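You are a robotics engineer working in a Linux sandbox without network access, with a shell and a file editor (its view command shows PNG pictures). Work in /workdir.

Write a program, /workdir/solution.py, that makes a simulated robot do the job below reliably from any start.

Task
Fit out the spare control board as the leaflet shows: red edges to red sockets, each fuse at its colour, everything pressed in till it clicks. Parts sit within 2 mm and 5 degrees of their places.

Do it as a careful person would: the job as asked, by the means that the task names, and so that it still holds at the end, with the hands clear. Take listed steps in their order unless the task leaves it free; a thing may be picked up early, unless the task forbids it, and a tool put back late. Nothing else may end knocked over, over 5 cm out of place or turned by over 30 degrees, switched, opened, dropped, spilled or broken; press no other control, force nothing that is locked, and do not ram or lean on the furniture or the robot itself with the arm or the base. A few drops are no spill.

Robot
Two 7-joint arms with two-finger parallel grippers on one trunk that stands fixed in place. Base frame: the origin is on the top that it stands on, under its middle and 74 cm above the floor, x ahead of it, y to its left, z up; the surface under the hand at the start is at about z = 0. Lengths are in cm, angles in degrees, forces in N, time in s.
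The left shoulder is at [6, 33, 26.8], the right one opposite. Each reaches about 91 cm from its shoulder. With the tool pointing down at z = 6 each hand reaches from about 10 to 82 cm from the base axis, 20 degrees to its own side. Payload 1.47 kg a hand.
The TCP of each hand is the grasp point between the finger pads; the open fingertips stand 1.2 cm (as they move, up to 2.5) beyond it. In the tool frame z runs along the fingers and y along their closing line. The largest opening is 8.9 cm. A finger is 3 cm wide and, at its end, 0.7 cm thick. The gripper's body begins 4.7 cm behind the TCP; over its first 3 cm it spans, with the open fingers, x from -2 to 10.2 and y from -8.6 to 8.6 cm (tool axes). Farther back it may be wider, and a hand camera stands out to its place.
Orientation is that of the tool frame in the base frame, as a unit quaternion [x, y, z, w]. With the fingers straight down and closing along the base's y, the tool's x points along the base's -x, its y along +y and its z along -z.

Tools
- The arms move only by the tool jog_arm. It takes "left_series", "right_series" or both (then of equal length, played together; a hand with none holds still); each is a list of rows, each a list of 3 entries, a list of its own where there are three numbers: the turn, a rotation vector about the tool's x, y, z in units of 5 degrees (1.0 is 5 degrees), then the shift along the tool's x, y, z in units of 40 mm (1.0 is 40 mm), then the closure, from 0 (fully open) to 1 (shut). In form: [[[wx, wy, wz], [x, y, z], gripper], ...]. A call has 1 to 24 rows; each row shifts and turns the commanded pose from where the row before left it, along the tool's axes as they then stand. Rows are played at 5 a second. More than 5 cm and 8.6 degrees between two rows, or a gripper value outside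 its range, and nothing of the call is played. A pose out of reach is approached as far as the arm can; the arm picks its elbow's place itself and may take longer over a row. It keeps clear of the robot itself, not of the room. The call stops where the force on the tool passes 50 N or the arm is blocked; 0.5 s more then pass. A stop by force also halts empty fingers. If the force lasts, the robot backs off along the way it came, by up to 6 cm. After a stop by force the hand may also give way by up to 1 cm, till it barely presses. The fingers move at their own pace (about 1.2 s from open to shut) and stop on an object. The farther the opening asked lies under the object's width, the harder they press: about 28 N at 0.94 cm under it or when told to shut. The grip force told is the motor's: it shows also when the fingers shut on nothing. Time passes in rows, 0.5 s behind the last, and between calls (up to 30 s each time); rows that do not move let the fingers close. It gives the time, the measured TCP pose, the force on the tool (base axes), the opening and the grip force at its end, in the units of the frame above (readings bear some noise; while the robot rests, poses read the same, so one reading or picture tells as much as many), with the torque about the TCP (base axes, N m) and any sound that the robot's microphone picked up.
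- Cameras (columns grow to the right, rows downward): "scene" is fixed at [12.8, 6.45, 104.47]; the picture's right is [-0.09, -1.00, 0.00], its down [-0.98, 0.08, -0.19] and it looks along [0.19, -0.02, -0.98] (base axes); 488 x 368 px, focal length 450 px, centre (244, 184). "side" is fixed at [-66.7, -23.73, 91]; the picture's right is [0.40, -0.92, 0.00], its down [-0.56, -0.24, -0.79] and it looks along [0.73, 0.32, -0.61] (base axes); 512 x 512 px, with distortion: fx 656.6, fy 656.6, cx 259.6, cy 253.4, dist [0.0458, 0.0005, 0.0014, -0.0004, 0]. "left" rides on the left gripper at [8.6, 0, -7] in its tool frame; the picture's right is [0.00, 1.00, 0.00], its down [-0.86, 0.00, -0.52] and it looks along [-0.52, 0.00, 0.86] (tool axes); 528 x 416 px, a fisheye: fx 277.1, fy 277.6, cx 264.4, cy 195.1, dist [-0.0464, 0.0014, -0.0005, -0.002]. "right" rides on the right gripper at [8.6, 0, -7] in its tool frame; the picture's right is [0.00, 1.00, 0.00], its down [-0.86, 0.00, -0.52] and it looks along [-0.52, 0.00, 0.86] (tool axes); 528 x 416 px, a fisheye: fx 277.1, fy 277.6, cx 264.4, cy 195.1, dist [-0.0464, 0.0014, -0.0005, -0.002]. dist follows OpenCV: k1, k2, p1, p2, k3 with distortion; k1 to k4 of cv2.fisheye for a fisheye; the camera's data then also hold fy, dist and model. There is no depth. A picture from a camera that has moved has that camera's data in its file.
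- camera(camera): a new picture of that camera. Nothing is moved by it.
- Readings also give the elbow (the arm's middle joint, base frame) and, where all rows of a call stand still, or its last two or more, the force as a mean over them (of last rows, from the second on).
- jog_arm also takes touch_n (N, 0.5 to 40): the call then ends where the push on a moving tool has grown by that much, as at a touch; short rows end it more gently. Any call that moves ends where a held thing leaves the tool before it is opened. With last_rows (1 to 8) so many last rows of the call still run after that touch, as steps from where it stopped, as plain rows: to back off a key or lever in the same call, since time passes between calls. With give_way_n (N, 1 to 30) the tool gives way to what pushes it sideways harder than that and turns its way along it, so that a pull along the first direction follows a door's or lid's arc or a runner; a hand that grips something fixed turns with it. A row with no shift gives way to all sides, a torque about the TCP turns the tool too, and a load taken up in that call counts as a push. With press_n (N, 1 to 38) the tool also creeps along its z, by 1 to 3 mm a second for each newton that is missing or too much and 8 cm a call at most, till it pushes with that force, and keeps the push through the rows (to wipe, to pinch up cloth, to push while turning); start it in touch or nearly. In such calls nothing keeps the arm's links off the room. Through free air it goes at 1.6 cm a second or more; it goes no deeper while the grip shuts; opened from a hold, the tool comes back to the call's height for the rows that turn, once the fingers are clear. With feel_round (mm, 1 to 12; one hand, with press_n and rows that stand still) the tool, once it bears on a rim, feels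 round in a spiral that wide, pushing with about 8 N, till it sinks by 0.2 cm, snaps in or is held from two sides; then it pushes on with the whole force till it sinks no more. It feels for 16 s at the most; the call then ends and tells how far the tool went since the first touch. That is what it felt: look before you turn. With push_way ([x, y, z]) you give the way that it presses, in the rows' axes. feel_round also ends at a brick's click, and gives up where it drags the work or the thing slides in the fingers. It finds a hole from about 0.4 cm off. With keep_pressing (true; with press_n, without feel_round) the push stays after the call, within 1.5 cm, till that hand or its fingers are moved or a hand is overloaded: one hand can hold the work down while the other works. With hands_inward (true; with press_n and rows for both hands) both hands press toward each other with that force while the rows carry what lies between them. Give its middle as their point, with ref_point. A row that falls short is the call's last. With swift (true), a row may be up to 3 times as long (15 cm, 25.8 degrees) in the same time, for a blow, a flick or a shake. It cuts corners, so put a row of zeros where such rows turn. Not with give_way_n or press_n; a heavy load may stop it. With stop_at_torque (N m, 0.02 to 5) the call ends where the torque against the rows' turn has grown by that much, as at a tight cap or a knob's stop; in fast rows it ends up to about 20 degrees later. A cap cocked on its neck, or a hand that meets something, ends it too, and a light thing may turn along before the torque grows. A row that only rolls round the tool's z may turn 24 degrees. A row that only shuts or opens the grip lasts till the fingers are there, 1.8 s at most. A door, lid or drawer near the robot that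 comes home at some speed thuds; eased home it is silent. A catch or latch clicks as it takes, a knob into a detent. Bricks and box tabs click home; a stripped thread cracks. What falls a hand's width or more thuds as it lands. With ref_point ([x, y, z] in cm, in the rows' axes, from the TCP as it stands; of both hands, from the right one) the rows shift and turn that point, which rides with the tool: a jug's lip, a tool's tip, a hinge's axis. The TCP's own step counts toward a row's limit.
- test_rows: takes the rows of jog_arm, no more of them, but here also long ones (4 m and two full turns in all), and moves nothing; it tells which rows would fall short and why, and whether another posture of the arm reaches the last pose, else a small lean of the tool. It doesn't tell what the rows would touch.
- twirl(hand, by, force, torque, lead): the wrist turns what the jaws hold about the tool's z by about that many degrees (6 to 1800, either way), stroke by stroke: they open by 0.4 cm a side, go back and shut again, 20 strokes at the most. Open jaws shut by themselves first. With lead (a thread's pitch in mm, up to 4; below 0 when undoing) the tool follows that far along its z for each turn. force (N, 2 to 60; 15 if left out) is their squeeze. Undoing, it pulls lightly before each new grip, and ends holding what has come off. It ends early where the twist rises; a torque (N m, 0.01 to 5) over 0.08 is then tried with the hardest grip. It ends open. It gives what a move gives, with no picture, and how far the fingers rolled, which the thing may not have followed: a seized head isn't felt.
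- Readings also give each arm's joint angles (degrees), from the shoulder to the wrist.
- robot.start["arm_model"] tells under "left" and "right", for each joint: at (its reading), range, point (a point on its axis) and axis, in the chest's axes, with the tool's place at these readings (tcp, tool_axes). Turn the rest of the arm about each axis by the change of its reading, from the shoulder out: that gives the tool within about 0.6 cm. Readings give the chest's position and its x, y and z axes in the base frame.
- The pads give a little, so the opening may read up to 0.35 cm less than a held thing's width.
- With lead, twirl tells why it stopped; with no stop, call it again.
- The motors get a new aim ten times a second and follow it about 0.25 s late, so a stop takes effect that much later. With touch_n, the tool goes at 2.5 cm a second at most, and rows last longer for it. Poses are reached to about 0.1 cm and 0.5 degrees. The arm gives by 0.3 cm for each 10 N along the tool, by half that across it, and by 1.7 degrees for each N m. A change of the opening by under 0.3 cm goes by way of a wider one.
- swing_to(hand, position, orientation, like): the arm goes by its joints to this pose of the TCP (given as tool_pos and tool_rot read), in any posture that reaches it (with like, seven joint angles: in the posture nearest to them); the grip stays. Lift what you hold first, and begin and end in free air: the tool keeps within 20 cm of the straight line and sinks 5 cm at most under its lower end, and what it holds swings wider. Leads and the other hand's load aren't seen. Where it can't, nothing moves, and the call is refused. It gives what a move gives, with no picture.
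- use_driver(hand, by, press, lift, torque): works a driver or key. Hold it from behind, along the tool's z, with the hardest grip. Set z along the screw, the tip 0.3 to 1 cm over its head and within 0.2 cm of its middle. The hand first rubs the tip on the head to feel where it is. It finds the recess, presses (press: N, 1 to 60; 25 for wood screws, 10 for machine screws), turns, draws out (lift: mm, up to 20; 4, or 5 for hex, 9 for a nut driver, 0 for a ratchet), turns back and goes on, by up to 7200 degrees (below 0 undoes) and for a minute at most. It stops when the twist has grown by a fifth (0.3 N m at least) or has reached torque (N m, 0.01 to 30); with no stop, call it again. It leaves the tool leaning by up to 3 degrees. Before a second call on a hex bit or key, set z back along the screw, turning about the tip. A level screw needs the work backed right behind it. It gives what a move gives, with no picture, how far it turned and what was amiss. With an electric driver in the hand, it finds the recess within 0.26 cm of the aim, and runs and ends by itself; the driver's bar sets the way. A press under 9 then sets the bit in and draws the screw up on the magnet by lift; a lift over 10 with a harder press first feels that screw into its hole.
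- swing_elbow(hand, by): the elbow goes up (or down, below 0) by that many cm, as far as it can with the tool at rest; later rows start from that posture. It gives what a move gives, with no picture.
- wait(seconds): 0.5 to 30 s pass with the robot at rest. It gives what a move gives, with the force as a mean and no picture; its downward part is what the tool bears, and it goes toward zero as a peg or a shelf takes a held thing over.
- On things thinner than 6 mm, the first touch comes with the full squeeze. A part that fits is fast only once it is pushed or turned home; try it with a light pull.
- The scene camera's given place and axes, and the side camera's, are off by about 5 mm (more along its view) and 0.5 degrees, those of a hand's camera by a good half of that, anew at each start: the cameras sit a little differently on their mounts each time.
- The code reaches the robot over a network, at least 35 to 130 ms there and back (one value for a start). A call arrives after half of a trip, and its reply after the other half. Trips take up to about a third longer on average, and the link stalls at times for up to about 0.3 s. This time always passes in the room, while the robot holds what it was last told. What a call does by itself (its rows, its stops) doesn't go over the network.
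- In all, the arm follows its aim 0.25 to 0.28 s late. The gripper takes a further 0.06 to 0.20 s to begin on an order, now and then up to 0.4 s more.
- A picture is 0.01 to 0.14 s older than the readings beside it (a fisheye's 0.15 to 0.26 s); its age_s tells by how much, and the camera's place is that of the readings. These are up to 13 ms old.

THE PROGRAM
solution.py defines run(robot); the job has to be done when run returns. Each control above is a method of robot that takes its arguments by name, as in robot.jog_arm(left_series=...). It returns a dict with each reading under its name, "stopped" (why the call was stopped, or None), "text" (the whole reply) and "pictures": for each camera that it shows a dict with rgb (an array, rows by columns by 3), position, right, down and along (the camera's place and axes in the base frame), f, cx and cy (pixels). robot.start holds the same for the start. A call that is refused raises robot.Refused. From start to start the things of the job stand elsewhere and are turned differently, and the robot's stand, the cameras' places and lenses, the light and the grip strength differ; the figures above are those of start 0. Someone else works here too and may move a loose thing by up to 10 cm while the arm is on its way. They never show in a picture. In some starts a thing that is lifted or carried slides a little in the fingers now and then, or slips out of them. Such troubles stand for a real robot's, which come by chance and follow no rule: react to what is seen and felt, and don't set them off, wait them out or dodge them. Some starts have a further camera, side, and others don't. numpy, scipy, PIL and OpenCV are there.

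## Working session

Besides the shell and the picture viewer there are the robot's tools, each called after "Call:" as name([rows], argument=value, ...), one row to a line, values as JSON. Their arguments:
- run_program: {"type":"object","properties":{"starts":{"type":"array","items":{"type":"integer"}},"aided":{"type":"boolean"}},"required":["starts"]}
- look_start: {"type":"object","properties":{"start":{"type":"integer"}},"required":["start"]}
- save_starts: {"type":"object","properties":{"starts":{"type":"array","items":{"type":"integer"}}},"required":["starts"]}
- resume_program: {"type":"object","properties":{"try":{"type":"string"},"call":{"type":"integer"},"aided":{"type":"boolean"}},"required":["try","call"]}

Start 0 reads:
clock: 0.0
left_tool_pos: [43.62, 40.45, 25.79]
left_tool_rot: [0.0, 1.0, 0.0, 0.0]
left_wrist_force: [0.8, -0.2, 0.2]
left_torque: [-0.02, -0.02, 0.01]
left_finger_gap: 8.91
left_grip_force: 0.1
left_joint angles: [-46.5, -20.9, 31.1, 129.8, 11.4, 68.8, 158.8]
left_elbow: [3.8, 26.59, 55.93]
right_tool_pos: [38.99, -3.51, 32.05]
right_tool_rot: [0.0, 1.0, 0.0, 0.0]
right_wrist_force: [-1.2, 0.2, -1.1]
right_torque: [-0.04, 0.02, -0.01]
right_finger_gap: 8.89
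right_grip_force: 0.0
right_joint angles: [37.0, -7.2, 4.4, 109.6, 0.6, 77.6, -138.7]
right_elbow: [6.94, -31.92, 56.59]
chest position: [-0.0, 0.01, 26.8]
chest axes: [[1.0, 0.0, 0.0], [0.0, 1.0, 0.0], [0.0, 0.0, 1.0]]
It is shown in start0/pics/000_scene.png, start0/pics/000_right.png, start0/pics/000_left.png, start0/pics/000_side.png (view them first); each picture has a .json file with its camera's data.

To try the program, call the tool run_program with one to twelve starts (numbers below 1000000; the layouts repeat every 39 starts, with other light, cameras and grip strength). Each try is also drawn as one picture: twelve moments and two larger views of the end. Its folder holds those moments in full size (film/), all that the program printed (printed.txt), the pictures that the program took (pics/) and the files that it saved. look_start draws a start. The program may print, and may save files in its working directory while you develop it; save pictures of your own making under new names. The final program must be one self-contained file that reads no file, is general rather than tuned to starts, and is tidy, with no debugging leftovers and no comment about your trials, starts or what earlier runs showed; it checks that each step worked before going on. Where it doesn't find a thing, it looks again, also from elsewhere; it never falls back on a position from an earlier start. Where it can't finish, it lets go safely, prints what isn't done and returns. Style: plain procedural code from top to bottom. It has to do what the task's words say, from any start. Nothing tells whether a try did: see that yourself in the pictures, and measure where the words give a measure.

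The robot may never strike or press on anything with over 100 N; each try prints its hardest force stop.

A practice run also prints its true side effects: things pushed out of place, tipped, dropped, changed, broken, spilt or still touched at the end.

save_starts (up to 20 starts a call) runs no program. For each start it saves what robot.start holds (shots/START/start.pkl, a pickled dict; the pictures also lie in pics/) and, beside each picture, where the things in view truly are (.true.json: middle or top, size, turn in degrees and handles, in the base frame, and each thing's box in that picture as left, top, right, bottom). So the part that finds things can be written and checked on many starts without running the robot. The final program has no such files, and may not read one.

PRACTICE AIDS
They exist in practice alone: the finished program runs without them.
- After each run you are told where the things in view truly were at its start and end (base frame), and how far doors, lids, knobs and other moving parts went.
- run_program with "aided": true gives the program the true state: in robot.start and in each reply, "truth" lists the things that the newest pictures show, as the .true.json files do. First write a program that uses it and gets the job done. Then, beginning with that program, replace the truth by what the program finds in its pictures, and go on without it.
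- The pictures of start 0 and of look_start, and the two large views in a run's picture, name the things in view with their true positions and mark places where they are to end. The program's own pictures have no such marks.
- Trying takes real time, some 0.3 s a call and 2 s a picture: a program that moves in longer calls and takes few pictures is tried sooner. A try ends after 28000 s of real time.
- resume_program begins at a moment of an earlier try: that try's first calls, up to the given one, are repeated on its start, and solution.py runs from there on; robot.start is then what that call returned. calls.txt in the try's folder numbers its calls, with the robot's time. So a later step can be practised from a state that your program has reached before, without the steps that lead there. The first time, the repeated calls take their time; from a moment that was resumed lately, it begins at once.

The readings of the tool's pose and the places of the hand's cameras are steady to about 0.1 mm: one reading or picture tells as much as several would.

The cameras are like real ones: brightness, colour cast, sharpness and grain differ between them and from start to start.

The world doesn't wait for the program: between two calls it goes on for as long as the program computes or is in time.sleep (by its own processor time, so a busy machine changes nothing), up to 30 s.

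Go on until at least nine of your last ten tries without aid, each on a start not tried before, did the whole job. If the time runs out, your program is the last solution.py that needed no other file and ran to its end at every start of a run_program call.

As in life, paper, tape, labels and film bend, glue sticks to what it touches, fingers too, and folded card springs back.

```bash
cd /workdir; ls -laR . | head -60; cat start0/pics/*.json; nproc; free -g; python3 -c "import cv2, numpy, scipy; print(cv2.__version__, numpy.__version__, scipy.__version__)"; pip list 2>/dev/null
```

```text
.:
total 16
drwxr-xr-x  4 agent agent 4096 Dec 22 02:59 .
drwxr-xr-x 22 root  root  4096 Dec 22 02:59 ..
drwxr-xr-x  2 agent agent 4096 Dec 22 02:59 pics
drwxr-xr-x  3 agent agent 4096 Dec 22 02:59 start0

./pics:
total 8
drwxr-xr-x 2 agent agent 4096 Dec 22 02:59 .
drwxr-xr-x 4 agent agent 4096 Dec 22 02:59 ..

./start0:
total 12
drwxr-xr-x 3 agent agent 4096 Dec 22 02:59 .
drwxr-xr-x 4 agent agent 4096 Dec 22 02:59 ..
drwxr-xr-x 2 agent agent 4096 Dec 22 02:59 pics

./start0/pics:
total 1220
drwxr-xr-x 2 agent agent   4096 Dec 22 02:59 .
drwxr-xr-x 3 agent agent   4096 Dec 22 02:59 ..
-rw-r--r-- 1 agent agent    269 Jan  1  1970 000_left.json
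-rw-r--r-- 1 agent agent 288607 Jan  1  1970 000_left.png
-rw-r--r-- 1 agent agent    267 Jan  1  1970 000_right.json
-rw-r--r-- 1 agent agent 315458 Jan  1  1970 000_right.png
-rw-r--r-- 1 agent agent    194 Jan  1  1970 000_scene.json
-rw-r--r-- 1 agent agent 255213 Jan  1  1970 000_scene.png
-rw-r--r-- 1 agent agent    270 Jan  1  1970 000_side.json
-rw-r--r-- 1 agent agent 355158 Jan  1  1970 000_side.png
{"position": [34.96, 40.46, 32.74], "right": [-0.0011, 1.0, 0.0002], "down": [0.8571, 0.0008, 0.5152], "along": [0.5152, 0.0008, -0.8571], "f": 277.1, "cx": 264.4, "cy": 195.1, "fy": 277.6, "dist": [-0.0464, 0.0014, -0.0005, -0.002], "model": "fisheye", "age_s": 0.213}{"position": [30.31, -3.53, 39.12], "right": [-0.0007, 1.0, 0.0001], "down": [0.857, 0.0005, 0.5153], "along": [0.5153, 0.0005, -0.857], "f": 277.1, "cx": 264.4, "cy": 195.1, "fy": 277.6, "dist": [-0.0464, 0.0014, -0.0005, -0.002], "model": "fisheye", "age_s": 0.184}{"position": [12.8, 6.45, 104.47], "right": [-0.085, -0.9964, 0.0], "down": [-0.9777, 0.0834, -0.1928], "along": [0.1921, -0.0164, -0.9812], "f": 450.0, "cx": 244.0, "cy": 184.0, "age_s": 0.027}{"position": [-66.7, -23.73, 91.0], "right": [0.4005, -0.9163, 0.0], "down": [-0.5599, -0.2447, -0.7916], "along": [0.7254, 0.317, -0.611], "f": 656.6, "cx": 259.6, "cy": 253.4, "fy": 656.6, "dist": [0.0458, 0.0005, 0.0014, -0.0004, 0], "model": "radial", "age_s": 0.02}2
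               total        used        free      shared  buff/cache   available
Mem:               3           0           3           0           0           3
Swap:              0           0           0
4.12.0 2.3.5 1.16.1
```

View /workdir/start0/pics/000_scene.png

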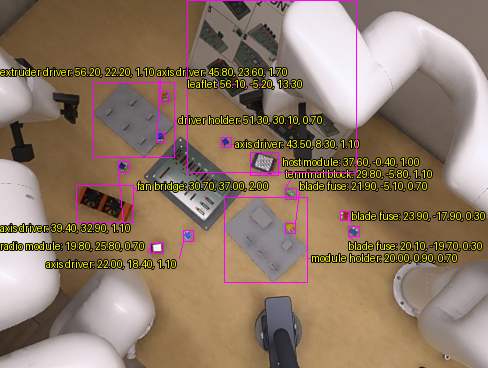

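View /workdir/start0/pics/000_right.png

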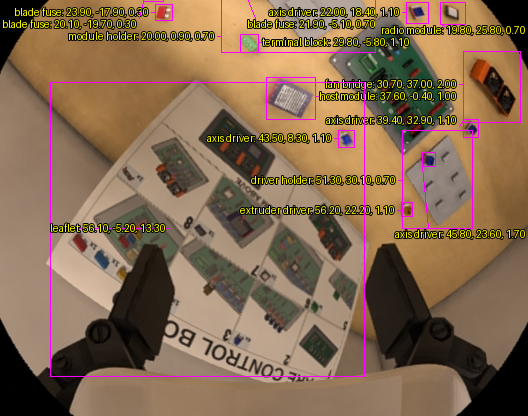

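View /workdir/start0/pics/000_left.png

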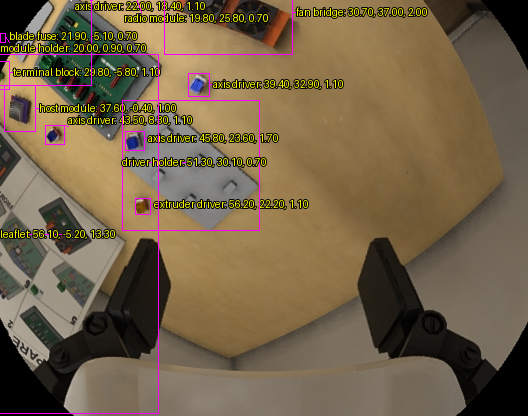

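View /workdir/start0/pics/000_side.png

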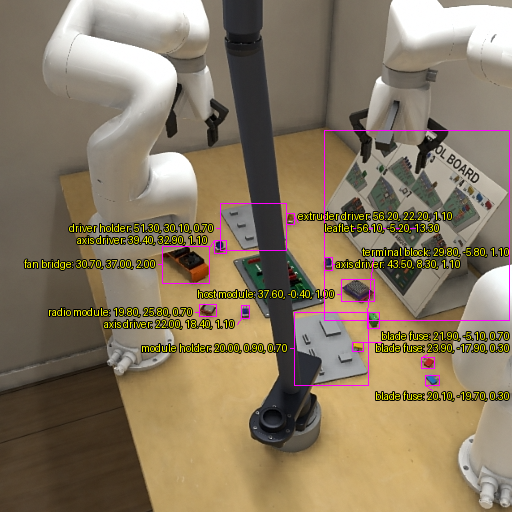

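Call:
save_starts(starts=[0,1,2,3,4,5,6,7,8,9,10,11,12,13,14,15,16,17,18,19])

```text
shots/0: start.pkl, pics/000_scene.true.json, pics/000_right.true.json, pics/000_left.true.json, pics/000_side.true.json
shots/1: start.pkl, pics/000_scene.true.json, pics/000_right.true.json, pics/000_left.true.json, pics/000_side.true.json
shots/2: start.pkl, pics/000_scene.true.json, pics/000_right.true.json, pics/000_left.true.json, pics/000_side.true.json
shots/3: start.pkl, pics/000_scene.true.json, pics/000_right.true.json, pics/000_left.true.json, pics/000_side.true.json
shots/4: start.pkl, pics/000_scene.true.json, pics/000_right.true.json, pics/000_left.true.json, pics/000_side.true.json
shots/5: start.pkl, pics/000_scene.true.json, pics/000_right.true.json, pics/000_left.true.json, pics/000_side.true.json
shots/6: start.pkl, pics/000_scene.true.json, pics/000_right.true.json, pics/000_left.true.json, pics/000_side.true.json
shots/7: start.pkl, pics/000_scene.true.json, pics/000_right.true.json, pics/000_left.true.json, pics/000_side.true.json
shots/8: start.pkl, pics/000_scene.true.json, pics/000_right.true.json, pics/000_left.true.json, pics/000_side.true.json
shots/9: start.pkl, pics/000_scene.true.json, pics/000_right.true.json, pics/000_left.true.json, pics/000_side.true.json
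shots/10: start.pkl, pics/000_scene.true.json, pics/000_right.true.json, pics/000_left.true.json, pics/000_side.true.json
shots/11: start.pkl, pics/000_scene.true.json, pics/000_right.true.json, pics/000_left.true.json, pics/000_side.true.json
shots/12: start.pkl, pics/000_scene.true.json, pics/000_right.true.json, pics/000_left.true.json, pics/000_side.true.json
shots/13: start.pkl, pics/000_scene.true.json, pics/000_right.true.json, pics/000_left.true.json, pics/000_side.true.json
shots/14: start.pkl, pics/000_scene.true.json, pics/000_right.true.json, pics/000_left.true.json, pics/000_side.true.json
shots/15: start.pkl, pics/000_scene.true.json, pics/000_right.true.json, pics/000_left.true.json, pics/000_side.true.json
shots/16: start.pkl, pics/000_scene.true.json, pics/000_right.true.json, pics/000_left.true.json, pics/000_side.true.json
shots/17: start.pkl, pics/000_scene.true.json, pics/000_right.true.json, pics/000_left.true.json, pics/000_side.true.json
shots/18: start.pkl, pics/000_scene.true.json, pics/000_right.true.json, pics/000_left.true.json, pics/000_side.true.json
shots/19: start.pkl, pics/000_scene.true.json, pics/000_right.true.json, pics/000_left.true.json, pics/000_side.true.json
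```

Call:
save_starts(starts=[20,21,22,23,24,25,26,27,28,29,30,31,32,33,34,35,36,37,38,39])

```text
shots/20: start.pkl, pics/000_scene.true.json, pics/000_right.true.json, pics/000_left.true.json, pics/000_side.true.json
shots/21: start.pkl, pics/000_scene.true.json, pics/000_right.true.json, pics/000_left.true.json, pics/000_side.true.json
shots/22: start.pkl, pics/000_scene.true.json, pics/000_right.true.json, pics/000_left.true.json, pics/000_side.true.json
shots/23: start.pkl, pics/000_scene.true.json, pics/000_right.true.json, pics/000_left.true.json, pics/000_side.true.json
shots/24: start.pkl, pics/000_scene.true.json, pics/000_right.true.json, pics/000_left.true.json, pics/000_side.true.json
shots/25: start.pkl, pics/000_scene.true.json, pics/000_right.true.json, pics/000_left.true.json, pics/000_side.true.json
shots/26: start.pkl, pics/000_scene.true.json, pics/000_right.true.json, pics/000_left.true.json, pics/000_side.true.json
shots/27: start.pkl, pics/000_scene.true.json, pics/000_right.true.json, pics/000_left.true.json, pics/000_side.true.json
shots/28: start.pkl, pics/000_scene.true.json, pics/000_right.true.json, pics/000_left.true.json, pics/000_side.true.json
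shots/29: start.pkl, pics/000_scene.true.json, pics/000_right.true.json, pics/000_left.true.json, pics/000_side.true.json
shots/30: start.pkl, pics/000_scene.true.json, pics/000_right.true.json, pics/000_left.true.json, pics/000_side.true.json
shots/31: start.pkl, pics/000_scene.true.json, pics/000_right.true.json, pics/000_left.true.json, pics/000_side.true.json
shots/32: start.pkl, pics/000_scene.true.json, pics/000_right.true.json, pics/000_left.true.json, pics/000_side.true.json
shots/33: start.pkl, pics/000_scene.true.json, pics/000_right.true.json, pics/000_left.true.json, pics/000_side.true.json
shots/34: start.pkl, pics/000_scene.true.json, pics/000_right.true.json, pics/000_left.true.json, pics/000_side.true.json
shots/35: start.pkl, pics/000_scene.true.json, pics/000_right.true.json, pics/000_left.true.json, pics/000_side.true.json
shots/36: start.pkl, pics/000_scene.true.json, pics/000_right.true.json, pics/000_left.true.json, pics/000_side.true.json
shots/37: start.pkl, pics/000_scene.true.json, pics/000_right.true.json, pics/000_left.true.json, pics/000_side.true.json
shots/38: start.pkl, pics/000_scene.true.json, pics/000_right.true.json, pics/000_left.true.json, pics/000_side.true.json
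shots/39: start.pkl, pics/000_scene.true.json, pics/000_right.true.json, pics/000_left.true.json, pics/000_side.true.json
```

View /workdir/tmp/a.png

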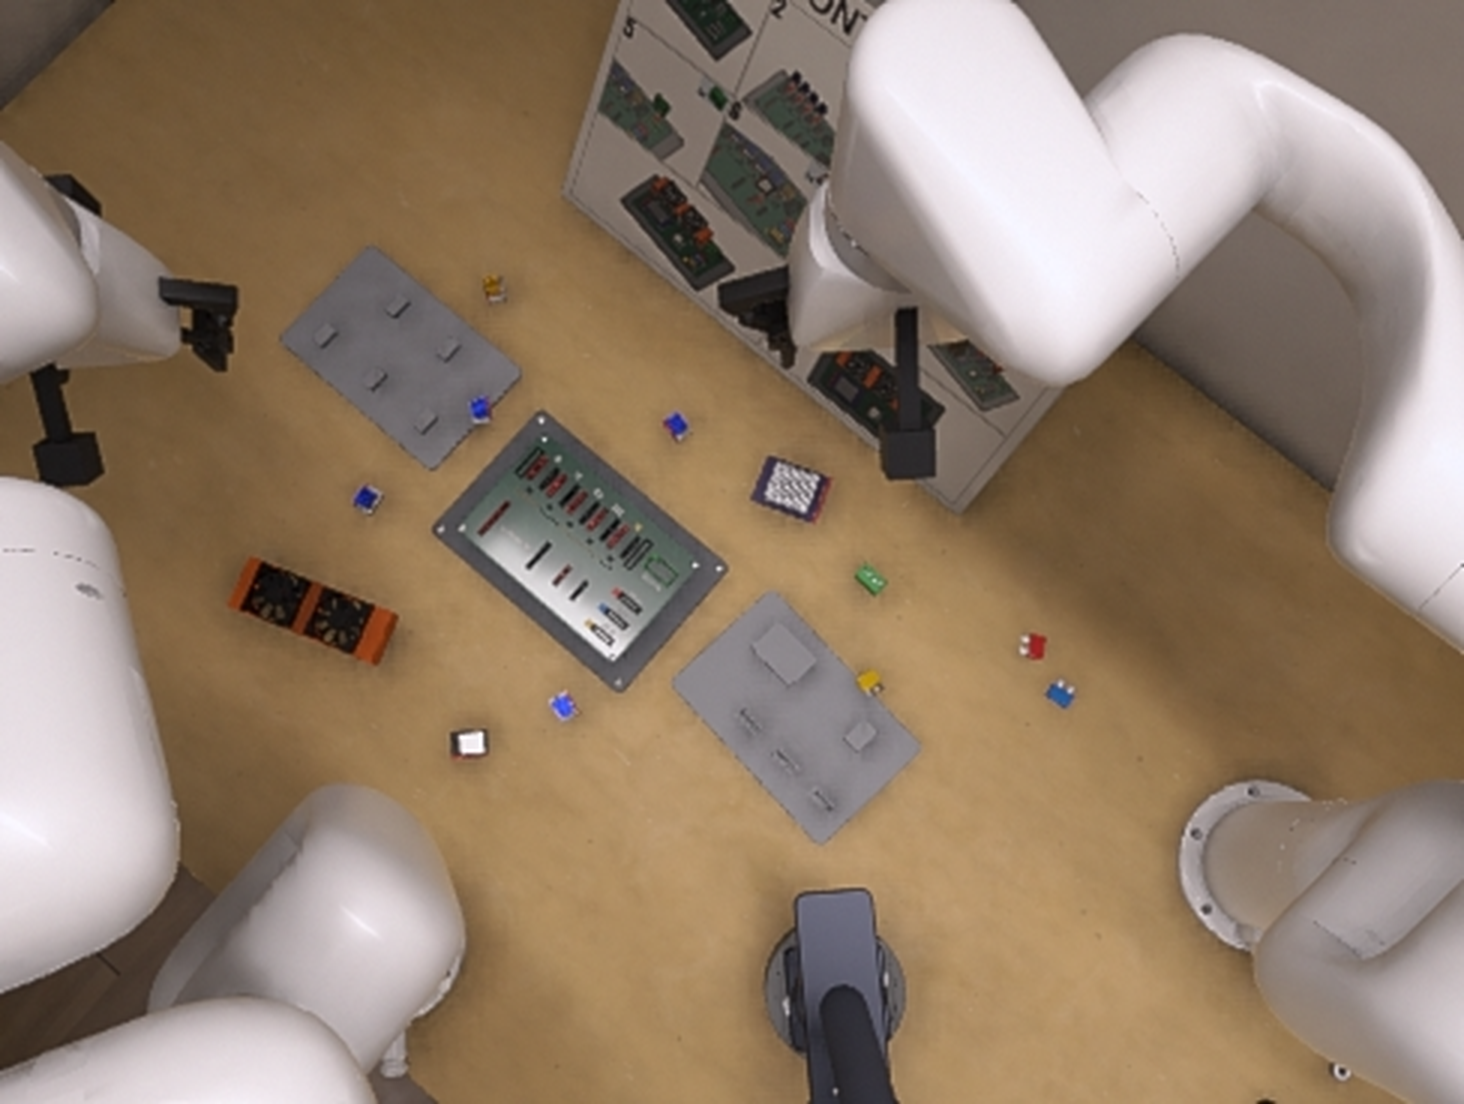

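View /workdir/tmp/b.png

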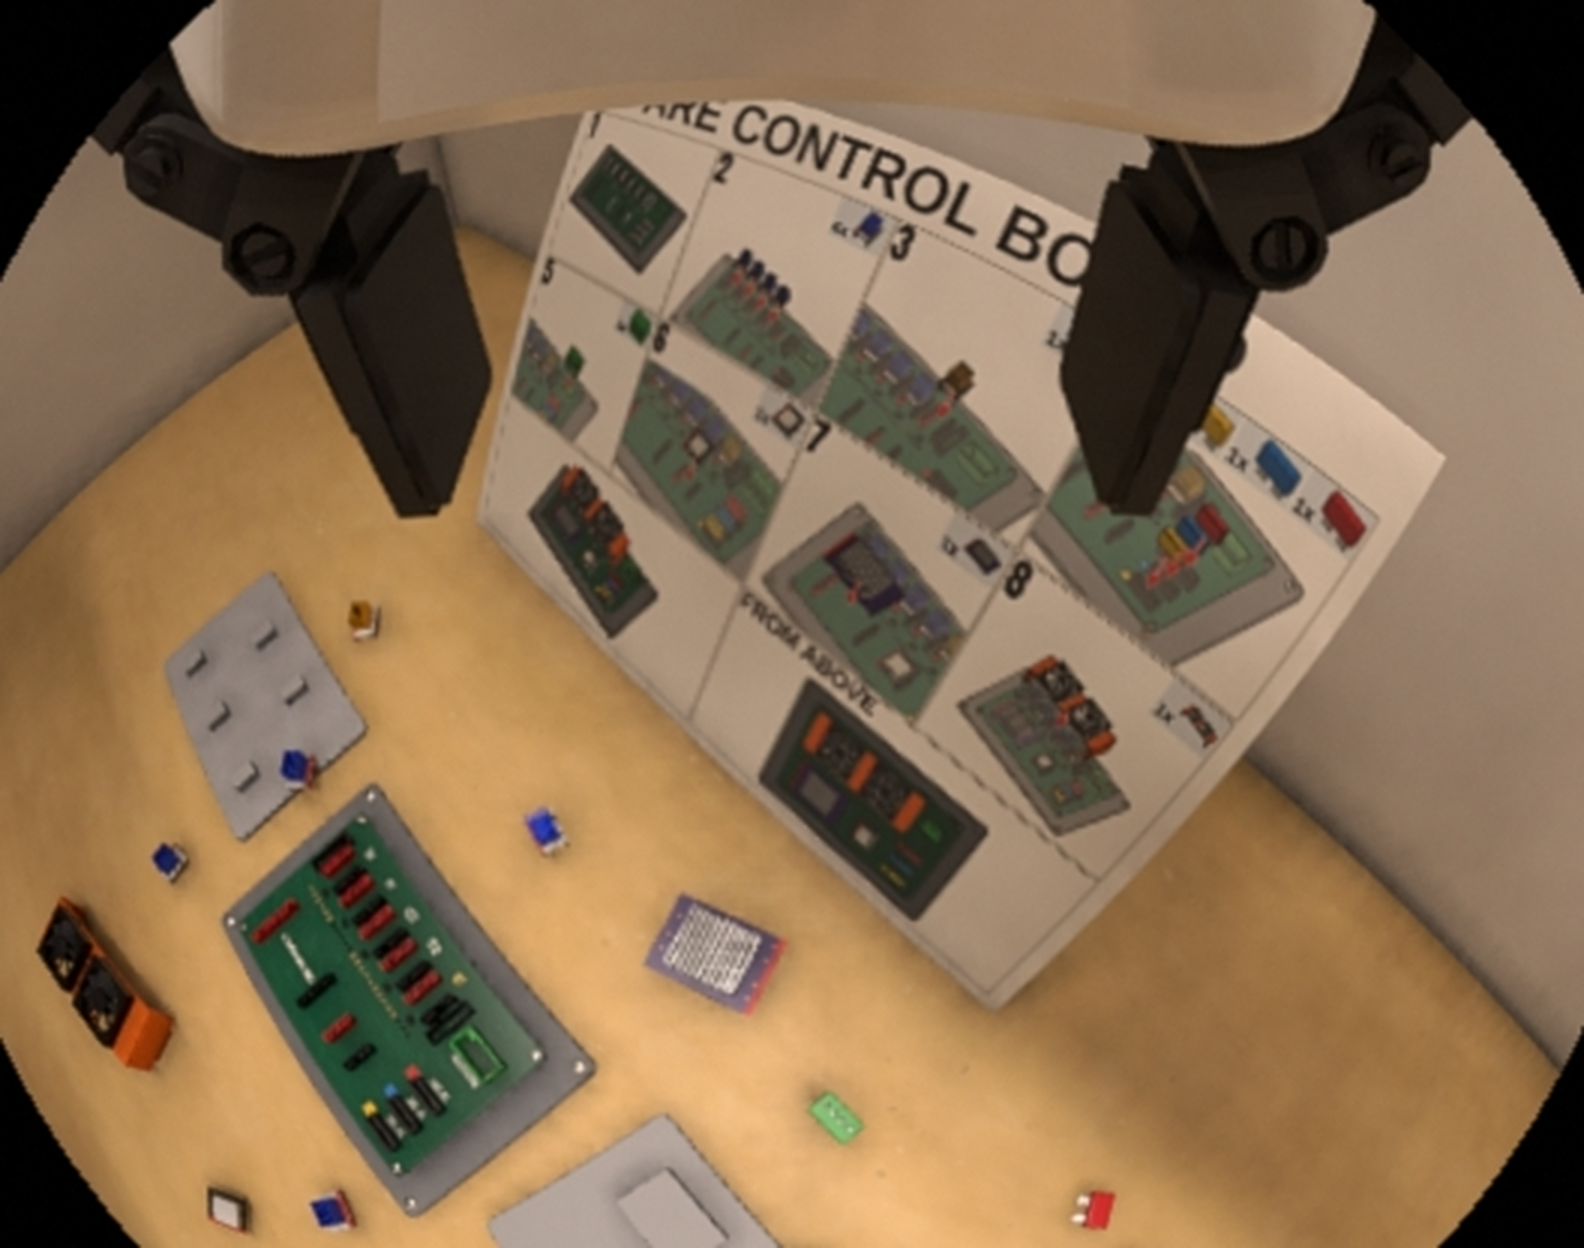

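View /workdir/tmp/scenes0.png

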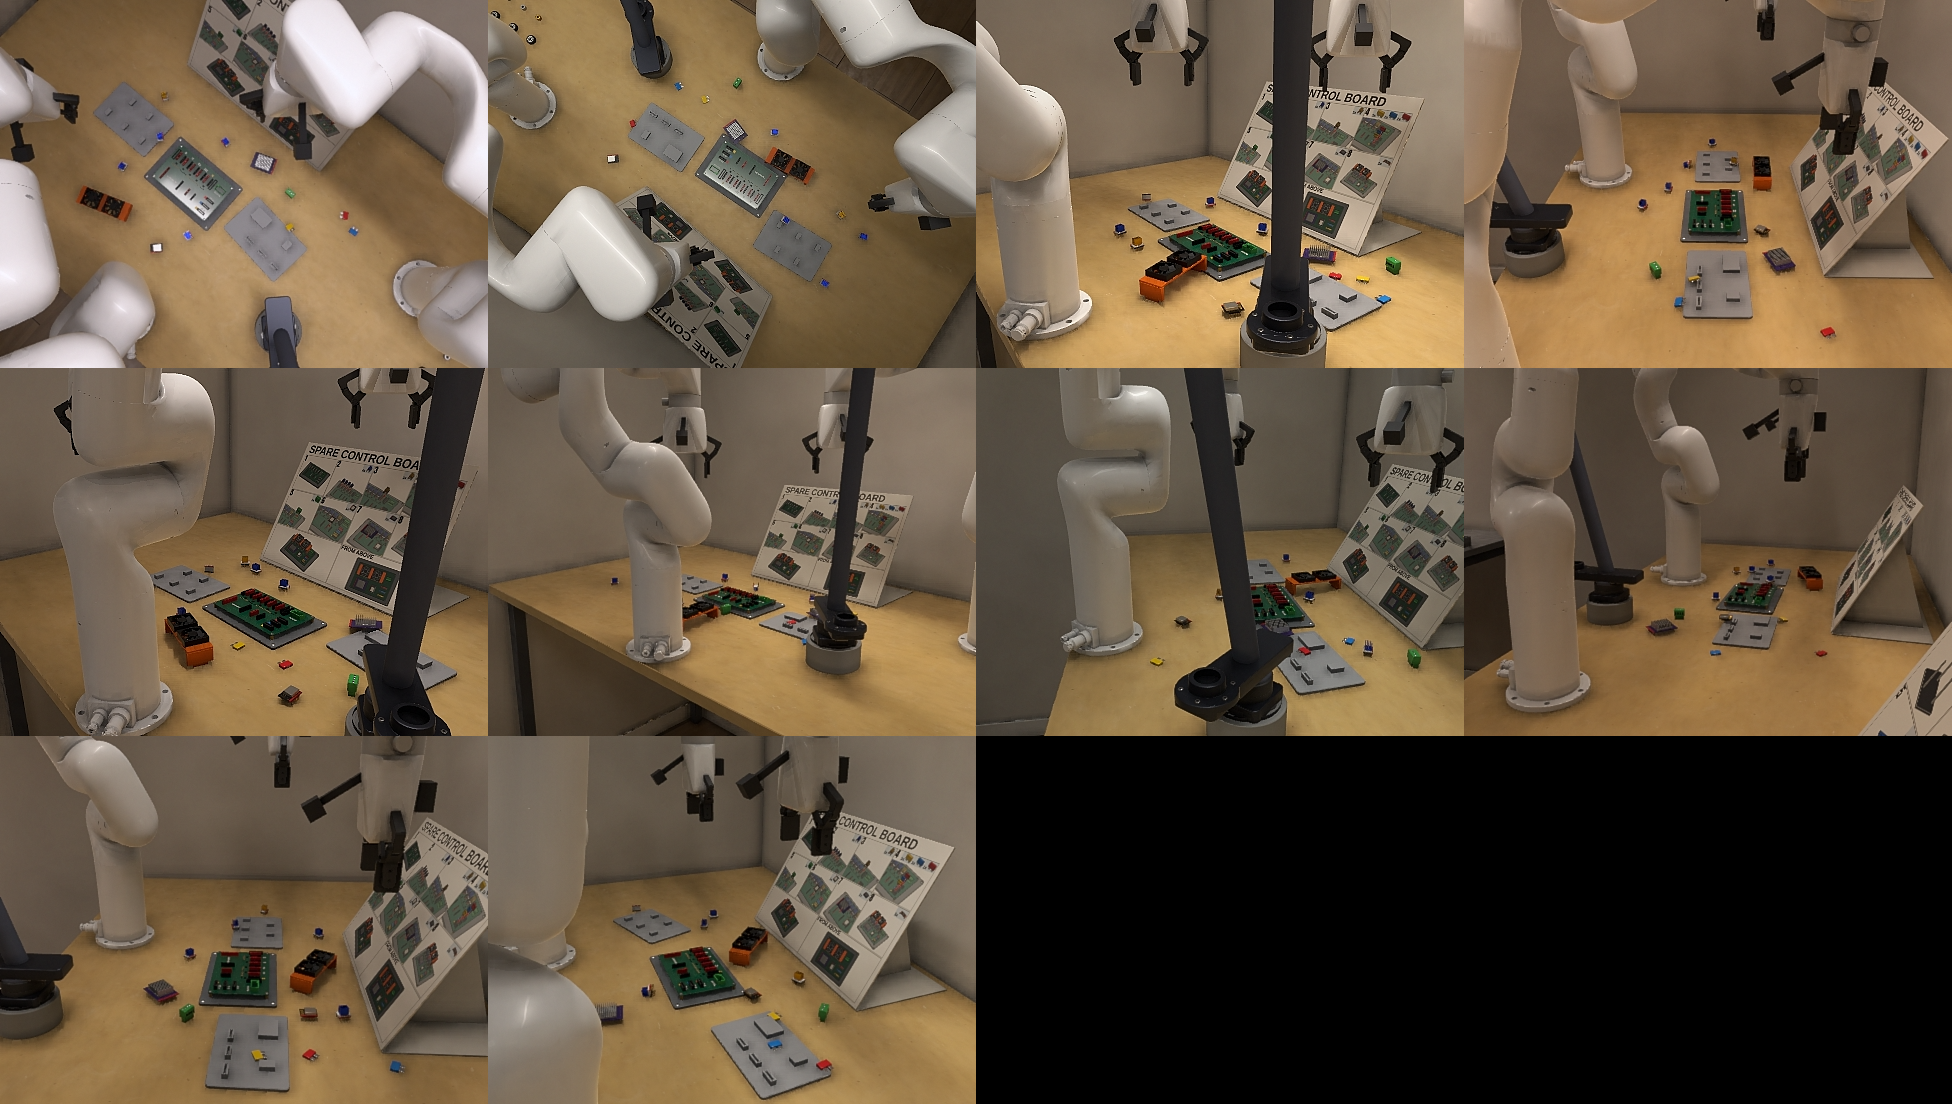

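```bash
cd /workdir; cat > tmp/t.py <<'E'
import json,glob,pickle,numpy as np
T={}
for s in range(40):
    th=[]
    for f in glob.glob(f'shots/{s}/pics/*.true.json'):
        for t in json.load(open(f))['things']:
            if not any(u['name']==t['name'] and u['centre']==t['centre'] for u in th): th.append(t)
    T[s]=th
pickle.dump(T,open('tmp/truth.pkl','wb'))
names=sorted({t['name'] for s in T for t in T[s]})
print(names)
for s in T:
    st=pickle.load(open(f'shots/{s}/start.pkl','rb'))
    print(s,len(T[s]),list(st['pictures']),'L',st['left_tool_pos'],'R',st['right_tool_pos'], ' | '.join(f"{t['name'][:6]} {t['centre'][:2]} {t['yaw']}" for t in sorted(T[s],key=lambda t:t['name']) if t['name'] in('leaflet','driver holder','module holder')))
for s in T:
    print(s,' | '.join(f"{t['name']} z{t['foot_top_z']} t{t['tilt']}" for t in T[s] if t['name'] not in('leaflet','driver holder','module holder') and (t['foot_top_z'][0]>0.05 or t['tilt'] not in (0,90) or (t['tilt']==90)!=(t['name']=='blade fuse'))))
E
python3 tmp/t.py
```

```text
['axis driver', 'blade fuse', 'driver holder', 'extruder driver', 'fan bridge', 'host module', 'leaflet', 'module holder', 'radio module', 'terminal block']
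0 15 ['scene', 'right', 'left', 'side'] L [43.62, 40.45, 25.79] R [38.99, -3.51, 32.05] driver [51.3, 30.1] -135.0 | leafle [56.1, -5.2] -135.0 | module [20.0, 0.9] -142.0
1 15 ['scene', 'right', 'left', 'side'] L [47.13, 44.2, 27.59] R [49.76, 0.27, 32.89] driver [54.1, 25.8] -132.0 | leafle [54.8, -1.9] -142.0 | module [20.9, -0.4] -135.0
2 15 ['scene', 'right', 'left', 'side'] L [39.35, 24.33, 29.78] R [37.96, -9.64, 29.22] driver [47.7, 26.5] -135.0 | leafle [53.3, -3.6] -135.0 | module [17.3, -3.9] -135.0
3 15 ['scene', 'right', 'left', 'side'] L [44.22, 47.71, 32.1] R [51.61, 1.56, 24.92] driver [33.3, 38.8] -90.0 | leafle [61.2, 17.3] -90.0 | module [33.0, -5.4] -90.0
4 15 ['scene', 'right', 'left', 'side'] L [43.59, 46.97, 28.94] R [46.1, -4.07, 33.88] driver [48.3, 33.8] -131.0 | leafle [55.2, -2.2] -136.0 | module [21.5, -3.7] -142.0
5 15 ['scene', 'right', 'left', 'side'] L [35.77, 29.35, 32.51] R [38.46, -7.37, 33.43] driver [51.3, 30.1] -135.0 | leafle [51.8, -9.2] -136.0 | module [17.2, 2.8] -134.0
6 15 ['scene', 'right', 'left', 'side'] L [50.32, 39.54, 27.6] R [38.7, -6.02, 27.48] driver [51.3, 30.1] -135.0 | leafle [56.1, -5.2] -135.0 | module [20.1, 1.0] -129.0
7 15 ['scene', 'right', 'left', 'side'] L [35.09, 53.61, 33.77] R [38.39, 7.75, 31.59] driver [28.4, 42.3] -88.0 | leafle [56.8, 23.8] -90.0 | module [30.5, 0.2] -88.0
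8 15 ['scene', 'right', 'left', 'side'] L [39.38, 41.31, 33.29] R [51.91, 0.03, 25.52] driver [35.0, 37.5] -90.0 | leafle [63.4, 16.0] -90.0 | module [35.1, -5.4] -91.0
9 15 ['scene', 'right', 'left', 'side'] L [43.78, 46.8, 24.69] R [46.24, 1.91, 28.11] driver [29.9, 42.1] -70.0 | leafle [63.4, 16.0] -90.0 | module [35.7, -9.2] -86.0
10 15 ['scene', 'right', 'left', 'side'] L [43.12, 50.92, 27.77] R [45.81, 6.56, 24.66] driver [35.0, 37.5] -90.0 | leafle [61.5, 24.7] -90.0 | module [43.0, -6.5] -81.0
11 15 ['scene', 'right', 'left', 'side'] L [41.89, 33.51, 25.38] R [44.72, -11.88, 28.67] driver [51.3, 30.1] -135.0 | leafle [59.0, -1.8] -134.0 | module [20.9, -0.4] -135.0
12 15 ['scene', 'right', 'left', 'side'] L [44.69, 47.63, 27.24] R [38.98, 3.53, 29.47] driver [20.0, 42.5] -90.0 | leafle [48.4, 21.0] -90.0 | module [20.0, -0.5] -90.0
13 15 ['scene', 'right', 'left', 'side'] L [38.74, 39.51, 35.25] R [45.95, -5.38, 24.7] driver [51.3, 30.1] -135.0 | leafle [48.7, -9.4] -134.0 | module [21.6, -2.0] -113.0
14 15 ['scene', 'right', 'left', 'side'] L [49.15, 39.32, 24.62] R [38.92, -4.22, 31.42] driver [53.0, 30.1] -133.0 | leafle [54.3, -6.0] -135.0 | module [17.7, 1.0] -143.0
15 15 ['scene', 'right', 'left', 'side'] L [42.0, 46.8, 25.0] R [51.91, -1.24, 29.37] driver [43.6, 38.3] -82.0 | leafle [63.4, 16.0] -90.0 | module [35.0, -5.5] -90.0
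16 15 ['scene', 'right', 'left', 'side'] L [45.81, 45.36, 32.96] R [38.76, 5.47, 28.48] driver [35.0, 37.5] -90.0 | leafle [63.2, 13.8] -90.0 | module [35.3, -9.7] -94.0
17 15 ['scene', 'right', 'left', 'side'] L [43.22, 48.36, 32.69] R [46.21, -2.49, 26.07] driver [56.0, 31.6] -118.0 | leafle [53.4, -3.5] -129.0 | module [18.6, -2.1] -131.0
18 15 ['scene', 'right', 'left', 'side'] L [36.54, 47.34, 32.39] R [46.17, 3.37, 28.26] driver [35.0, 37.5] -90.0 | leafle [62.8, 19.0] -90.0 | module [35.0, -5.5] -90.0
19 15 ['scene', 'right', 'left', 'side'] L [49.65, 32.4, 27.08] R [46.07, -4.43, 26.66] driver [29.6, 41.9] -113.0 | leafle [62.0, 17.0] -89.0 | module [34.4, -6.7] -87.0
20 15 ['scene', 'right', 'left', 'side'] L [41.64, 47.22, 30.82] R [38.98, 3.62, 28.49] driver [30.0, 42.5] -90.0 | leafle [58.4, 21.0] -90.0 | module [20.6, -3.9] -88.0
21 15 ['scene', 'right', 'left', 'side'] L [38.24, 26.1, 35.25] R [45.66, -7.59, 25.82] driver [53.4, 26.5] -133.0 | leafle [58.9, 1.3] -140.0 | module [19.9, 0.6] -135.0
22 15 ['scene', 'right', 'left', 'side'] L [37.6, 26.93, 35.24] R [38.81, -5.26, 32.08] driver [51.3, 30.1] -135.0 | leafle [53.8, -5.7] -135.0 | module [20.9, -0.4] -135.0
23 15 ['scene', 'right', 'left', 'side'] L [37.74, 40.9, 31.09] R [38.77, 5.5, 28.32] driver [51.3, 30.1] -135.0 | leafle [56.1, -5.2] -135.0 | module [20.9, -0.4] -135.0
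24 15 ['scene', 'right', 'left', 'side'] L [33.11, 20.89, 35.24] R [38.3, -8.23, 33.84] driver [35.9, 39.0] -116.0 | leafle [62.5, 15.0] -92.0 | module [35.0, -5.5] -90.0
25 15 ['scene', 'right', 'left', 'side'] L [40.4, 43.11, 31.88] R [38.96, 4.0, 32.08] driver [52.0, 17.8] -140.0 | leafle [49.1, -12.3] -135.0 | module [16.8, -13.3] -152.0
26 15 ['scene', 'right', 'left', 'side'] L [36.43, 52.73, 35.26] R [46.12, 3.78, 26.51] driver [51.3, 30.1] -135.0 | leafle [58.6, -0.1] -131.0 | module [20.9, -0.4] -135.0
27 15 ['scene', 'right', 'left', 'side'] L [38.57, 41.71, 34.63] R [46.22, -2.31, 24.72] driver [51.3, 30.1] -135.0 | leafle [58.2, -1.4] -136.0 | module [20.9, -0.4] -135.0
28 15 ['scene', 'right', 'left', 'side'] L [37.02, 45.74, 34.77] R [38.99, 3.44, 33.89] driver [35.0, 37.5] -90.0 | leafle [63.4, 16.0] -90.0 | module [35.0, -5.5] -90.0
29 15 ['scene', 'right', 'left', 'side'] L [46.3, 32.06, 29.33] R [43.88, -14.77, 26.93] driver [35.0, 37.5] -90.0 | leafle [62.7, 22.9] -92.0 | module [35.0, -5.5] -90.0
30 15 ['scene', 'right', 'left', 'side'] L [35.22, 35.96, 34.23] R [45.93, 5.78, 24.25] driver [25.3, 41.0] -92.0 | leafle [63.4, 16.0] -90.0 | module [35.0, -5.5] -90.0
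31 15 ['scene', 'right', 'left', 'side'] L [41.4, 33.44, 33.38] R [38.34, -7.92, 32.0] driver [35.0, 37.5] -90.0 | leafle [62.5, 9.6] -92.0 | module [35.0, -5.5] -90.0
32 15 ['scene', 'right', 'left', 'side'] L [38.44, 51.25, 33.26] R [46.14, 3.54, 25.11] driver [43.3, 23.5] -135.0 | leafle [49.1, -12.3] -135.0 | module [12.3, -9.7] -134.0
33 15 ['scene', 'right', 'left', 'side'] L [39.89, 42.45, 30.58] R [46.27, 0.06, 31.56] driver [40.5, 38.9] -94.0 | leafle [63.4, 16.0] -90.0 | module [38.0, -9.4] -92.0
34 15 ['scene', 'right', 'left', 'side'] L [42.34, 32.55, 27.45] R [45.85, -5.99, 25.31] driver [51.1, 28.9] -141.0 | leafle [56.5, -3.6] -137.0 | module [19.5, -5.6] -159.0
35 15 ['scene', 'right', 'left', 'side'] L [40.53, 42.15, 33.51] R [46.23, 1.9, 28.07] driver [47.7, 26.5] -135.0 | leafle [56.1, -3.4] -134.0 | module [17.3, -3.9] -135.0
36 14 ['scene', 'right', 'left', 'side'] L [26.69, 67.29, 34.67] R [46.11, -3.87, 25.25] leafle [56.1, -5.2] -135.0 | module [20.2, 1.9] -134.0
37 15 ['scene', 'right', 'left', 'side'] L [34.19, 31.19, 35.21] R [38.97, -3.79, 31.13] driver [25.9, 41.1] -68.0 | leafle [62.8, 15.7] -91.0 | module [34.9, -5.0] -78.0
38 15 ['scene', 'right', 'left', 'side'] L [38.19, 41.49, 33.53] R [46.22, 1.62, 30.68] driver [30.3, 40.4] -83.0 | leafle [61.2, 10.3] -92.0 | module [31.5, -8.7] -88.0
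39 15 ['scene', 'right', 'left', 'side'] L [49.45, 39.21, 30.73] R [51.83, -0.15, 30.88] driver [51.3, 30.1] -135.0 | leafle [56.1, -5.2] -135.0 | module [20.0, 0.9] -142.0
0 axis driver z[0.6, 2.8] t0 | blade fuse z[0.0, 1.4] t93
1 axis driver z[0.6, 2.9] t6 | blade fuse z[0.0, 1.4] t101 | host module z[0.0, 2.1] t1 | fan bridge z[0.0, 4.1] t2
2 axis driver z[-0.2, 1.7] t100
3 axis driver z[-0.2, 1.7] t100 | extruder driver z[0.6, 2.8] t0 | blade fuse z[0.0, 1.0] t106 | blade fuse z[0.6, 1.9] t116
4 axis driver z[-0.2, 1.7] t100 | blade fuse z[0.0, 1.1] t91 | host module z[-0.1, 3.0] t10
5 axis driver z[0.0, 2.2] t180 | blade fuse z[0.6, 1.1] t90 | blade fuse z[0.0, 1.0] t105 | host module z[-0.1, 2.7] t7 | radio module z[0.6, 2.0] t0
6 axis driver z[0.6, 2.8] t0 | blade fuse z[0.6, 1.1] t90 | host module z[0.6, 2.7] t0
7 axis driver z[0.6, 2.8] t0 | axis driver z[0.6, 2.8] t0 | blade fuse z[0.0, 1.0] t105 | radio module z[0.6, 2.0] t0
8 axis driver z[0.6, 2.8] t0 | blade fuse z[0.6, 1.1] t90
9 axis driver z[-0.2, 1.7] t100 | axis driver z[-0.2, 1.7] t100 | blade fuse z[0.6, 1.1] t90 | blade fuse z[0.6, 1.1] t90 | blade fuse z[0.6, 1.1] t90 | radio module z[0.0, 1.5] t1
10 axis driver z[-0.2, 1.7] t100 | blade fuse z[0.6, 1.1] t90 | host module z[-0.1, 2.7] t7
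11 blade fuse z[0.0, 0.9] t103 | radio module z[-0.3, 2.4] t33
12 axis driver z[0.6, 2.8] t0 | extruder driver z[-0.2, 1.7] t100 | blade fuse z[0.3, 2.0] t62 | radio module z[-0.4, 2.5] t41
13 extruder driver z[0.6, 2.8] t0 | blade fuse z[0.0, 1.0] t107 | radio module z[0.6, 2.0] t0 | fan bridge z[0.0, 4.1] t2
14 axis driver z[-0.2, 1.7] t100 | axis driver z[-0.2, 1.7] t100 | blade fuse z[0.6, 1.7] t111 | blade fuse z[0.6, 1.1] t90
15 axis driver z[-0.2, 1.7] t100
16 blade fuse z[0.6, 1.1] t90 | blade fuse z[0.6, 1.1] t90 | host module z[-0.1, 2.7] t7
17 axis driver z[-0.2, 1.7] t100 | extruder driver z[-0.2, 1.7] t100 | blade fuse z[0.6, 1.1] t90 | blade fuse z[0.6, 1.1] t90 | host module z[-0.1, 2.7] t7 | fan bridge z[0.0, 4.1] t2
18 axis driver z[0.6, 2.8] t0 | blade fuse z[0.6, 1.1] t90 | fan bridge z[0.0, 4.1] t2
19 axis driver z[0.6, 2.8] t0 | blade fuse z[0.0, 1.8] t180 | blade fuse z[0.6, 1.1] t90 | fan bridge z[0.0, 4.1] t2
20 blade fuse z[0.6, 1.1] t90 | host module z[0.6, 2.7] t0
21 axis driver z[-0.2, 1.7] t100 | axis driver z[-0.2, 1.7] t100 | blade fuse z[0.0, 1.0] t105 | host module z[-0.2, 2.8] t13 | fan bridge z[0.0, 4.1] t2
22 blade fuse z[0.0, 0.9] t104 | radio module z[0.6, 2.0] t0
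23 
24 axis driver z[-0.2, 1.7] t100 | extruder driver z[0.6, 2.8] t0 | blade fuse z[0.0, 1.0] t107
25 axis driver z[0.6, 2.8] t0 | host module z[0.6, 3.0] t3
26 axis driver z[-0.2, 1.7] t100 | radio module z[0.5, 2.4] t7
27 host module z[-0.1, 2.7] t7
28 blade fuse z[0.6, 2.5] t12
29 axis driver z[0.6, 2.8] t0 | blade fuse z[0.0, 1.0] t107
30 axis driver z[-0.3, 2.2] t105
31 axis driver z[-0.2, 1.7] t100
32 axis driver z[0.6, 2.8] t0 | extruder driver z[-0.2, 1.7] t100 | blade fuse z[0.6, 1.1] t90
33 axis driver z[-0.2, 1.7] t100 | extruder driver z[-0.2, 1.7] t100 | blade fuse z[0.6, 1.1] t90
34 axis driver z[0.6, 2.8] t0 | blade fuse z[0.6, 1.1] t90 | host module z[-0.1, 2.7] t7 | radio module z[0.6, 2.0] t0
35 blade fuse z[0.6, 1.1] t90 | host module z[0.0, 3.2] t10
36 axis driver z[-0.2, 1.7] t100 | blade fuse z[0.6, 1.1] t90 | radio module z[-0.3, 2.2] t25
37 axis driver z[-0.2, 1.7] t100 | extruder driver z[-0.2, 1.7] t100 | blade fuse z[0.6, 1.1] t90 | radio module z[-0.4, 2.5] t41
38 axis driver z[-0.2, 1.7] t100 | host module z[0.0, 2.1] t1
39 axis driver z[0.6, 2.8] t0 | blade fuse z[0.0, 1.4] t93
```

```bash
cd /workdir; mkdir -p src; cat > src/devlib.py <<'E'
import numpy as np, cv2, pickle, time
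from scipy.spatial.transform import Rotation as Rot
np.set_printoptions(precision=3, suppress=True, linewidth=200)
S = {}
def unit(v):
    v=np.array(v,float); return v/np.linalg.norm(v)
def rz(a): return Rot.from_euler('z',a,degrees=True).as_matrix()
def ry(a): return Rot.from_euler('y',a,degrees=True).as_matrix()
def rx(a): return Rot.from_euler('x',a,degrees=True).as_matrix()
DOWN=np.diag([-1.,1,-1])
CAM_R=np.array([[0,1,0],[-0.857,0,-0.5153],[-0.5153,0,0.857]]).T
CAM_P=np.array([8.63,0,-7.0])
def init(robot):
    S['robot']=robot; S['r']=dict(robot.start); S['n']=0
    S['grip']={h:0.0 for h in('left','right')}
def pose(h):
    r=S['r']; return np.array(r[h+'_tool_pos']),Rot.from_quat(r[h+'_tool_rot']).as_matrix()
def note(r):
    S['r'].update(r); return r
def rows_to(p0,R0,p1,R1,g,step=4.0,turn=8.0):
    w=Rot.from_matrix(R0.T@R1).as_rotvec(degrees=True)
    n=max(1,int(np.ceil(max(np.linalg.norm(p1-p0)/step,np.linalg.norm(w)/turn))))
    rows=[];R=R0
    for i in range(n):
        rows.append([list(map(float,w/n/5)),list(map(float,R.T@(p1-p0)/n/4)),float(g)])
        R=R@Rot.from_rotvec(w/n,degrees=True).as_matrix()
    return rows
def move(h,p,R=None,g=None,step=4.0,turn=8.0,verbose=True,**kw):
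    p0,R0=pose(h); R=R0 if R is None else R; p=np.array(p,float)
    if g is not None: S['grip'][h]=g
    rows=rows_to(p0,R0,p,R,S['grip'][h],step,turn)
    for i in range(0,len(rows),24):
        r=note(S['robot'].jog_arm(**{h+'_series':rows[i:i+24]},**kw))
        if r['stopped']: break
    p1,R1=pose(h)
    if verbose: print(h,'move',p,'err',p1-p,Rot.from_matrix(R1@R.T).as_rotvec(degrees=True),'stop',r['stopped'],'F',r[h+'_wrist_force'],'gap',r[h+'_finger_gap'],'q',r[h+'_joint angles'],'t',r['clock'],list(r.get('pictures',{})))
    return r
def snap(c,tag=''):
    r=note(S['robot'].camera(camera=c)); pic=r['pictures'][c]
    d={k:v for k,v in r.items() if k not in('pictures','text')}
    pickle.dump(dict(pic=pic,r=d,cam=c,tag=tag),open(f"v{S['n']:03d}_{c}_{tag}.pkl",'wb')); S['n']+=1
    return pic
def tool_for_cam(pos,along,down):
    z=unit(along); y=unit(np.array(down,float)-z*np.dot(down,z)); x=np.cross(y,z)
    R=np.column_stack([x,y,z])@CAM_R.T
    u,_,vt=np.linalg.svd(R); R=u@vt
    return np.array(pos)-R@CAM_P,R
E
cat > src/e1.py <<'E'
def run(robot):
    init(robot)
    print([m for m in dir(robot) if not m.startswith('_')])
    r=move('right',[30,-25,32],DOWN)
    print(r['text']); print(r.keys())
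    B=np.array([36.1,14.85,0]); a=rz(-135)
    u=a[:,0]; v=a[:,1]
    h='left'
    R=rz(-45)@DOWN
    move(h,B+[0,0,22],R); snap(h,'b0')
    move(h,B+[0,0,10],R); snap(h,'b1')
    for du in(-5,0,5):
        move(h,B+u*du+v*3+[0,0,6],R); snap(h,'b2')
    for du in(5,0,-5):
        move(h,B+u*du+v*9+[0,0,6],R); snap(h,'b3')
    move(h,B+[0,0,15],R)
    L=np.array([56.1,-5.2,0])
    R2=R@ry(25)
    print(R2)
    for z in (22,14):
      for du in(-14,-5,5,14)[::1 if z==22 else -1]:
        move(h,L+u*du+v*(-17+(z-14)*0.6)+[0,0,z],R@ry(-25)); snap(h,'leaf')
    snap('scene')
E
cat src/devlib.py src/e1.py > solution.py; python3 -c "
exec(open('src/devlib.py').read())
R=rz(-45)@DOWN
print(R, R@ry(-25), R@ry(-25)@CAM_R, rz(-135))"
```

```text
[[-0.707  0.707  0.   ]
 [ 0.707  0.707  0.   ]
 [ 0.     0.    -1.   ]] [[-0.641  0.707  0.299]
 [ 0.641  0.707 -0.299]
 [-0.423  0.    -0.906]] [[ 0.707  0.395  0.586]
 [ 0.707 -0.395 -0.586]
 [ 0.     0.829 -0.559]] [[-0.707  0.707  0.   ]
 [-0.707 -0.707 -0.   ]
 [-0.     0.     1.   ]]
```

```bash
cd /workdir; python3 - <<'E'
s=open('src/e1.py').read()
i=s.index("    R2=R@ry(25)")
s=s[:i]+'''    up=unit(v*18.6+np.array([0,0,26.5])); n=unit(-v*26.5+np.array([0,0,18.6]))
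    for k,t in enumerate((23,14,7)):
      for du in(-15,-5,5,15)[::1 if k%2==0 else -1]:
        q=L-v*9.65+up*t+u*du
        p,Rt=tool_for_cam(q+n*16.5,-n,up)
        move(h,p,Rt); snap(h,'leaf')
    snap('scene')
'''
open('src/e1.py','w').write(s)
E
cat src/devlib.py src/e1.py > solution.py
```

```text
(no output)
```

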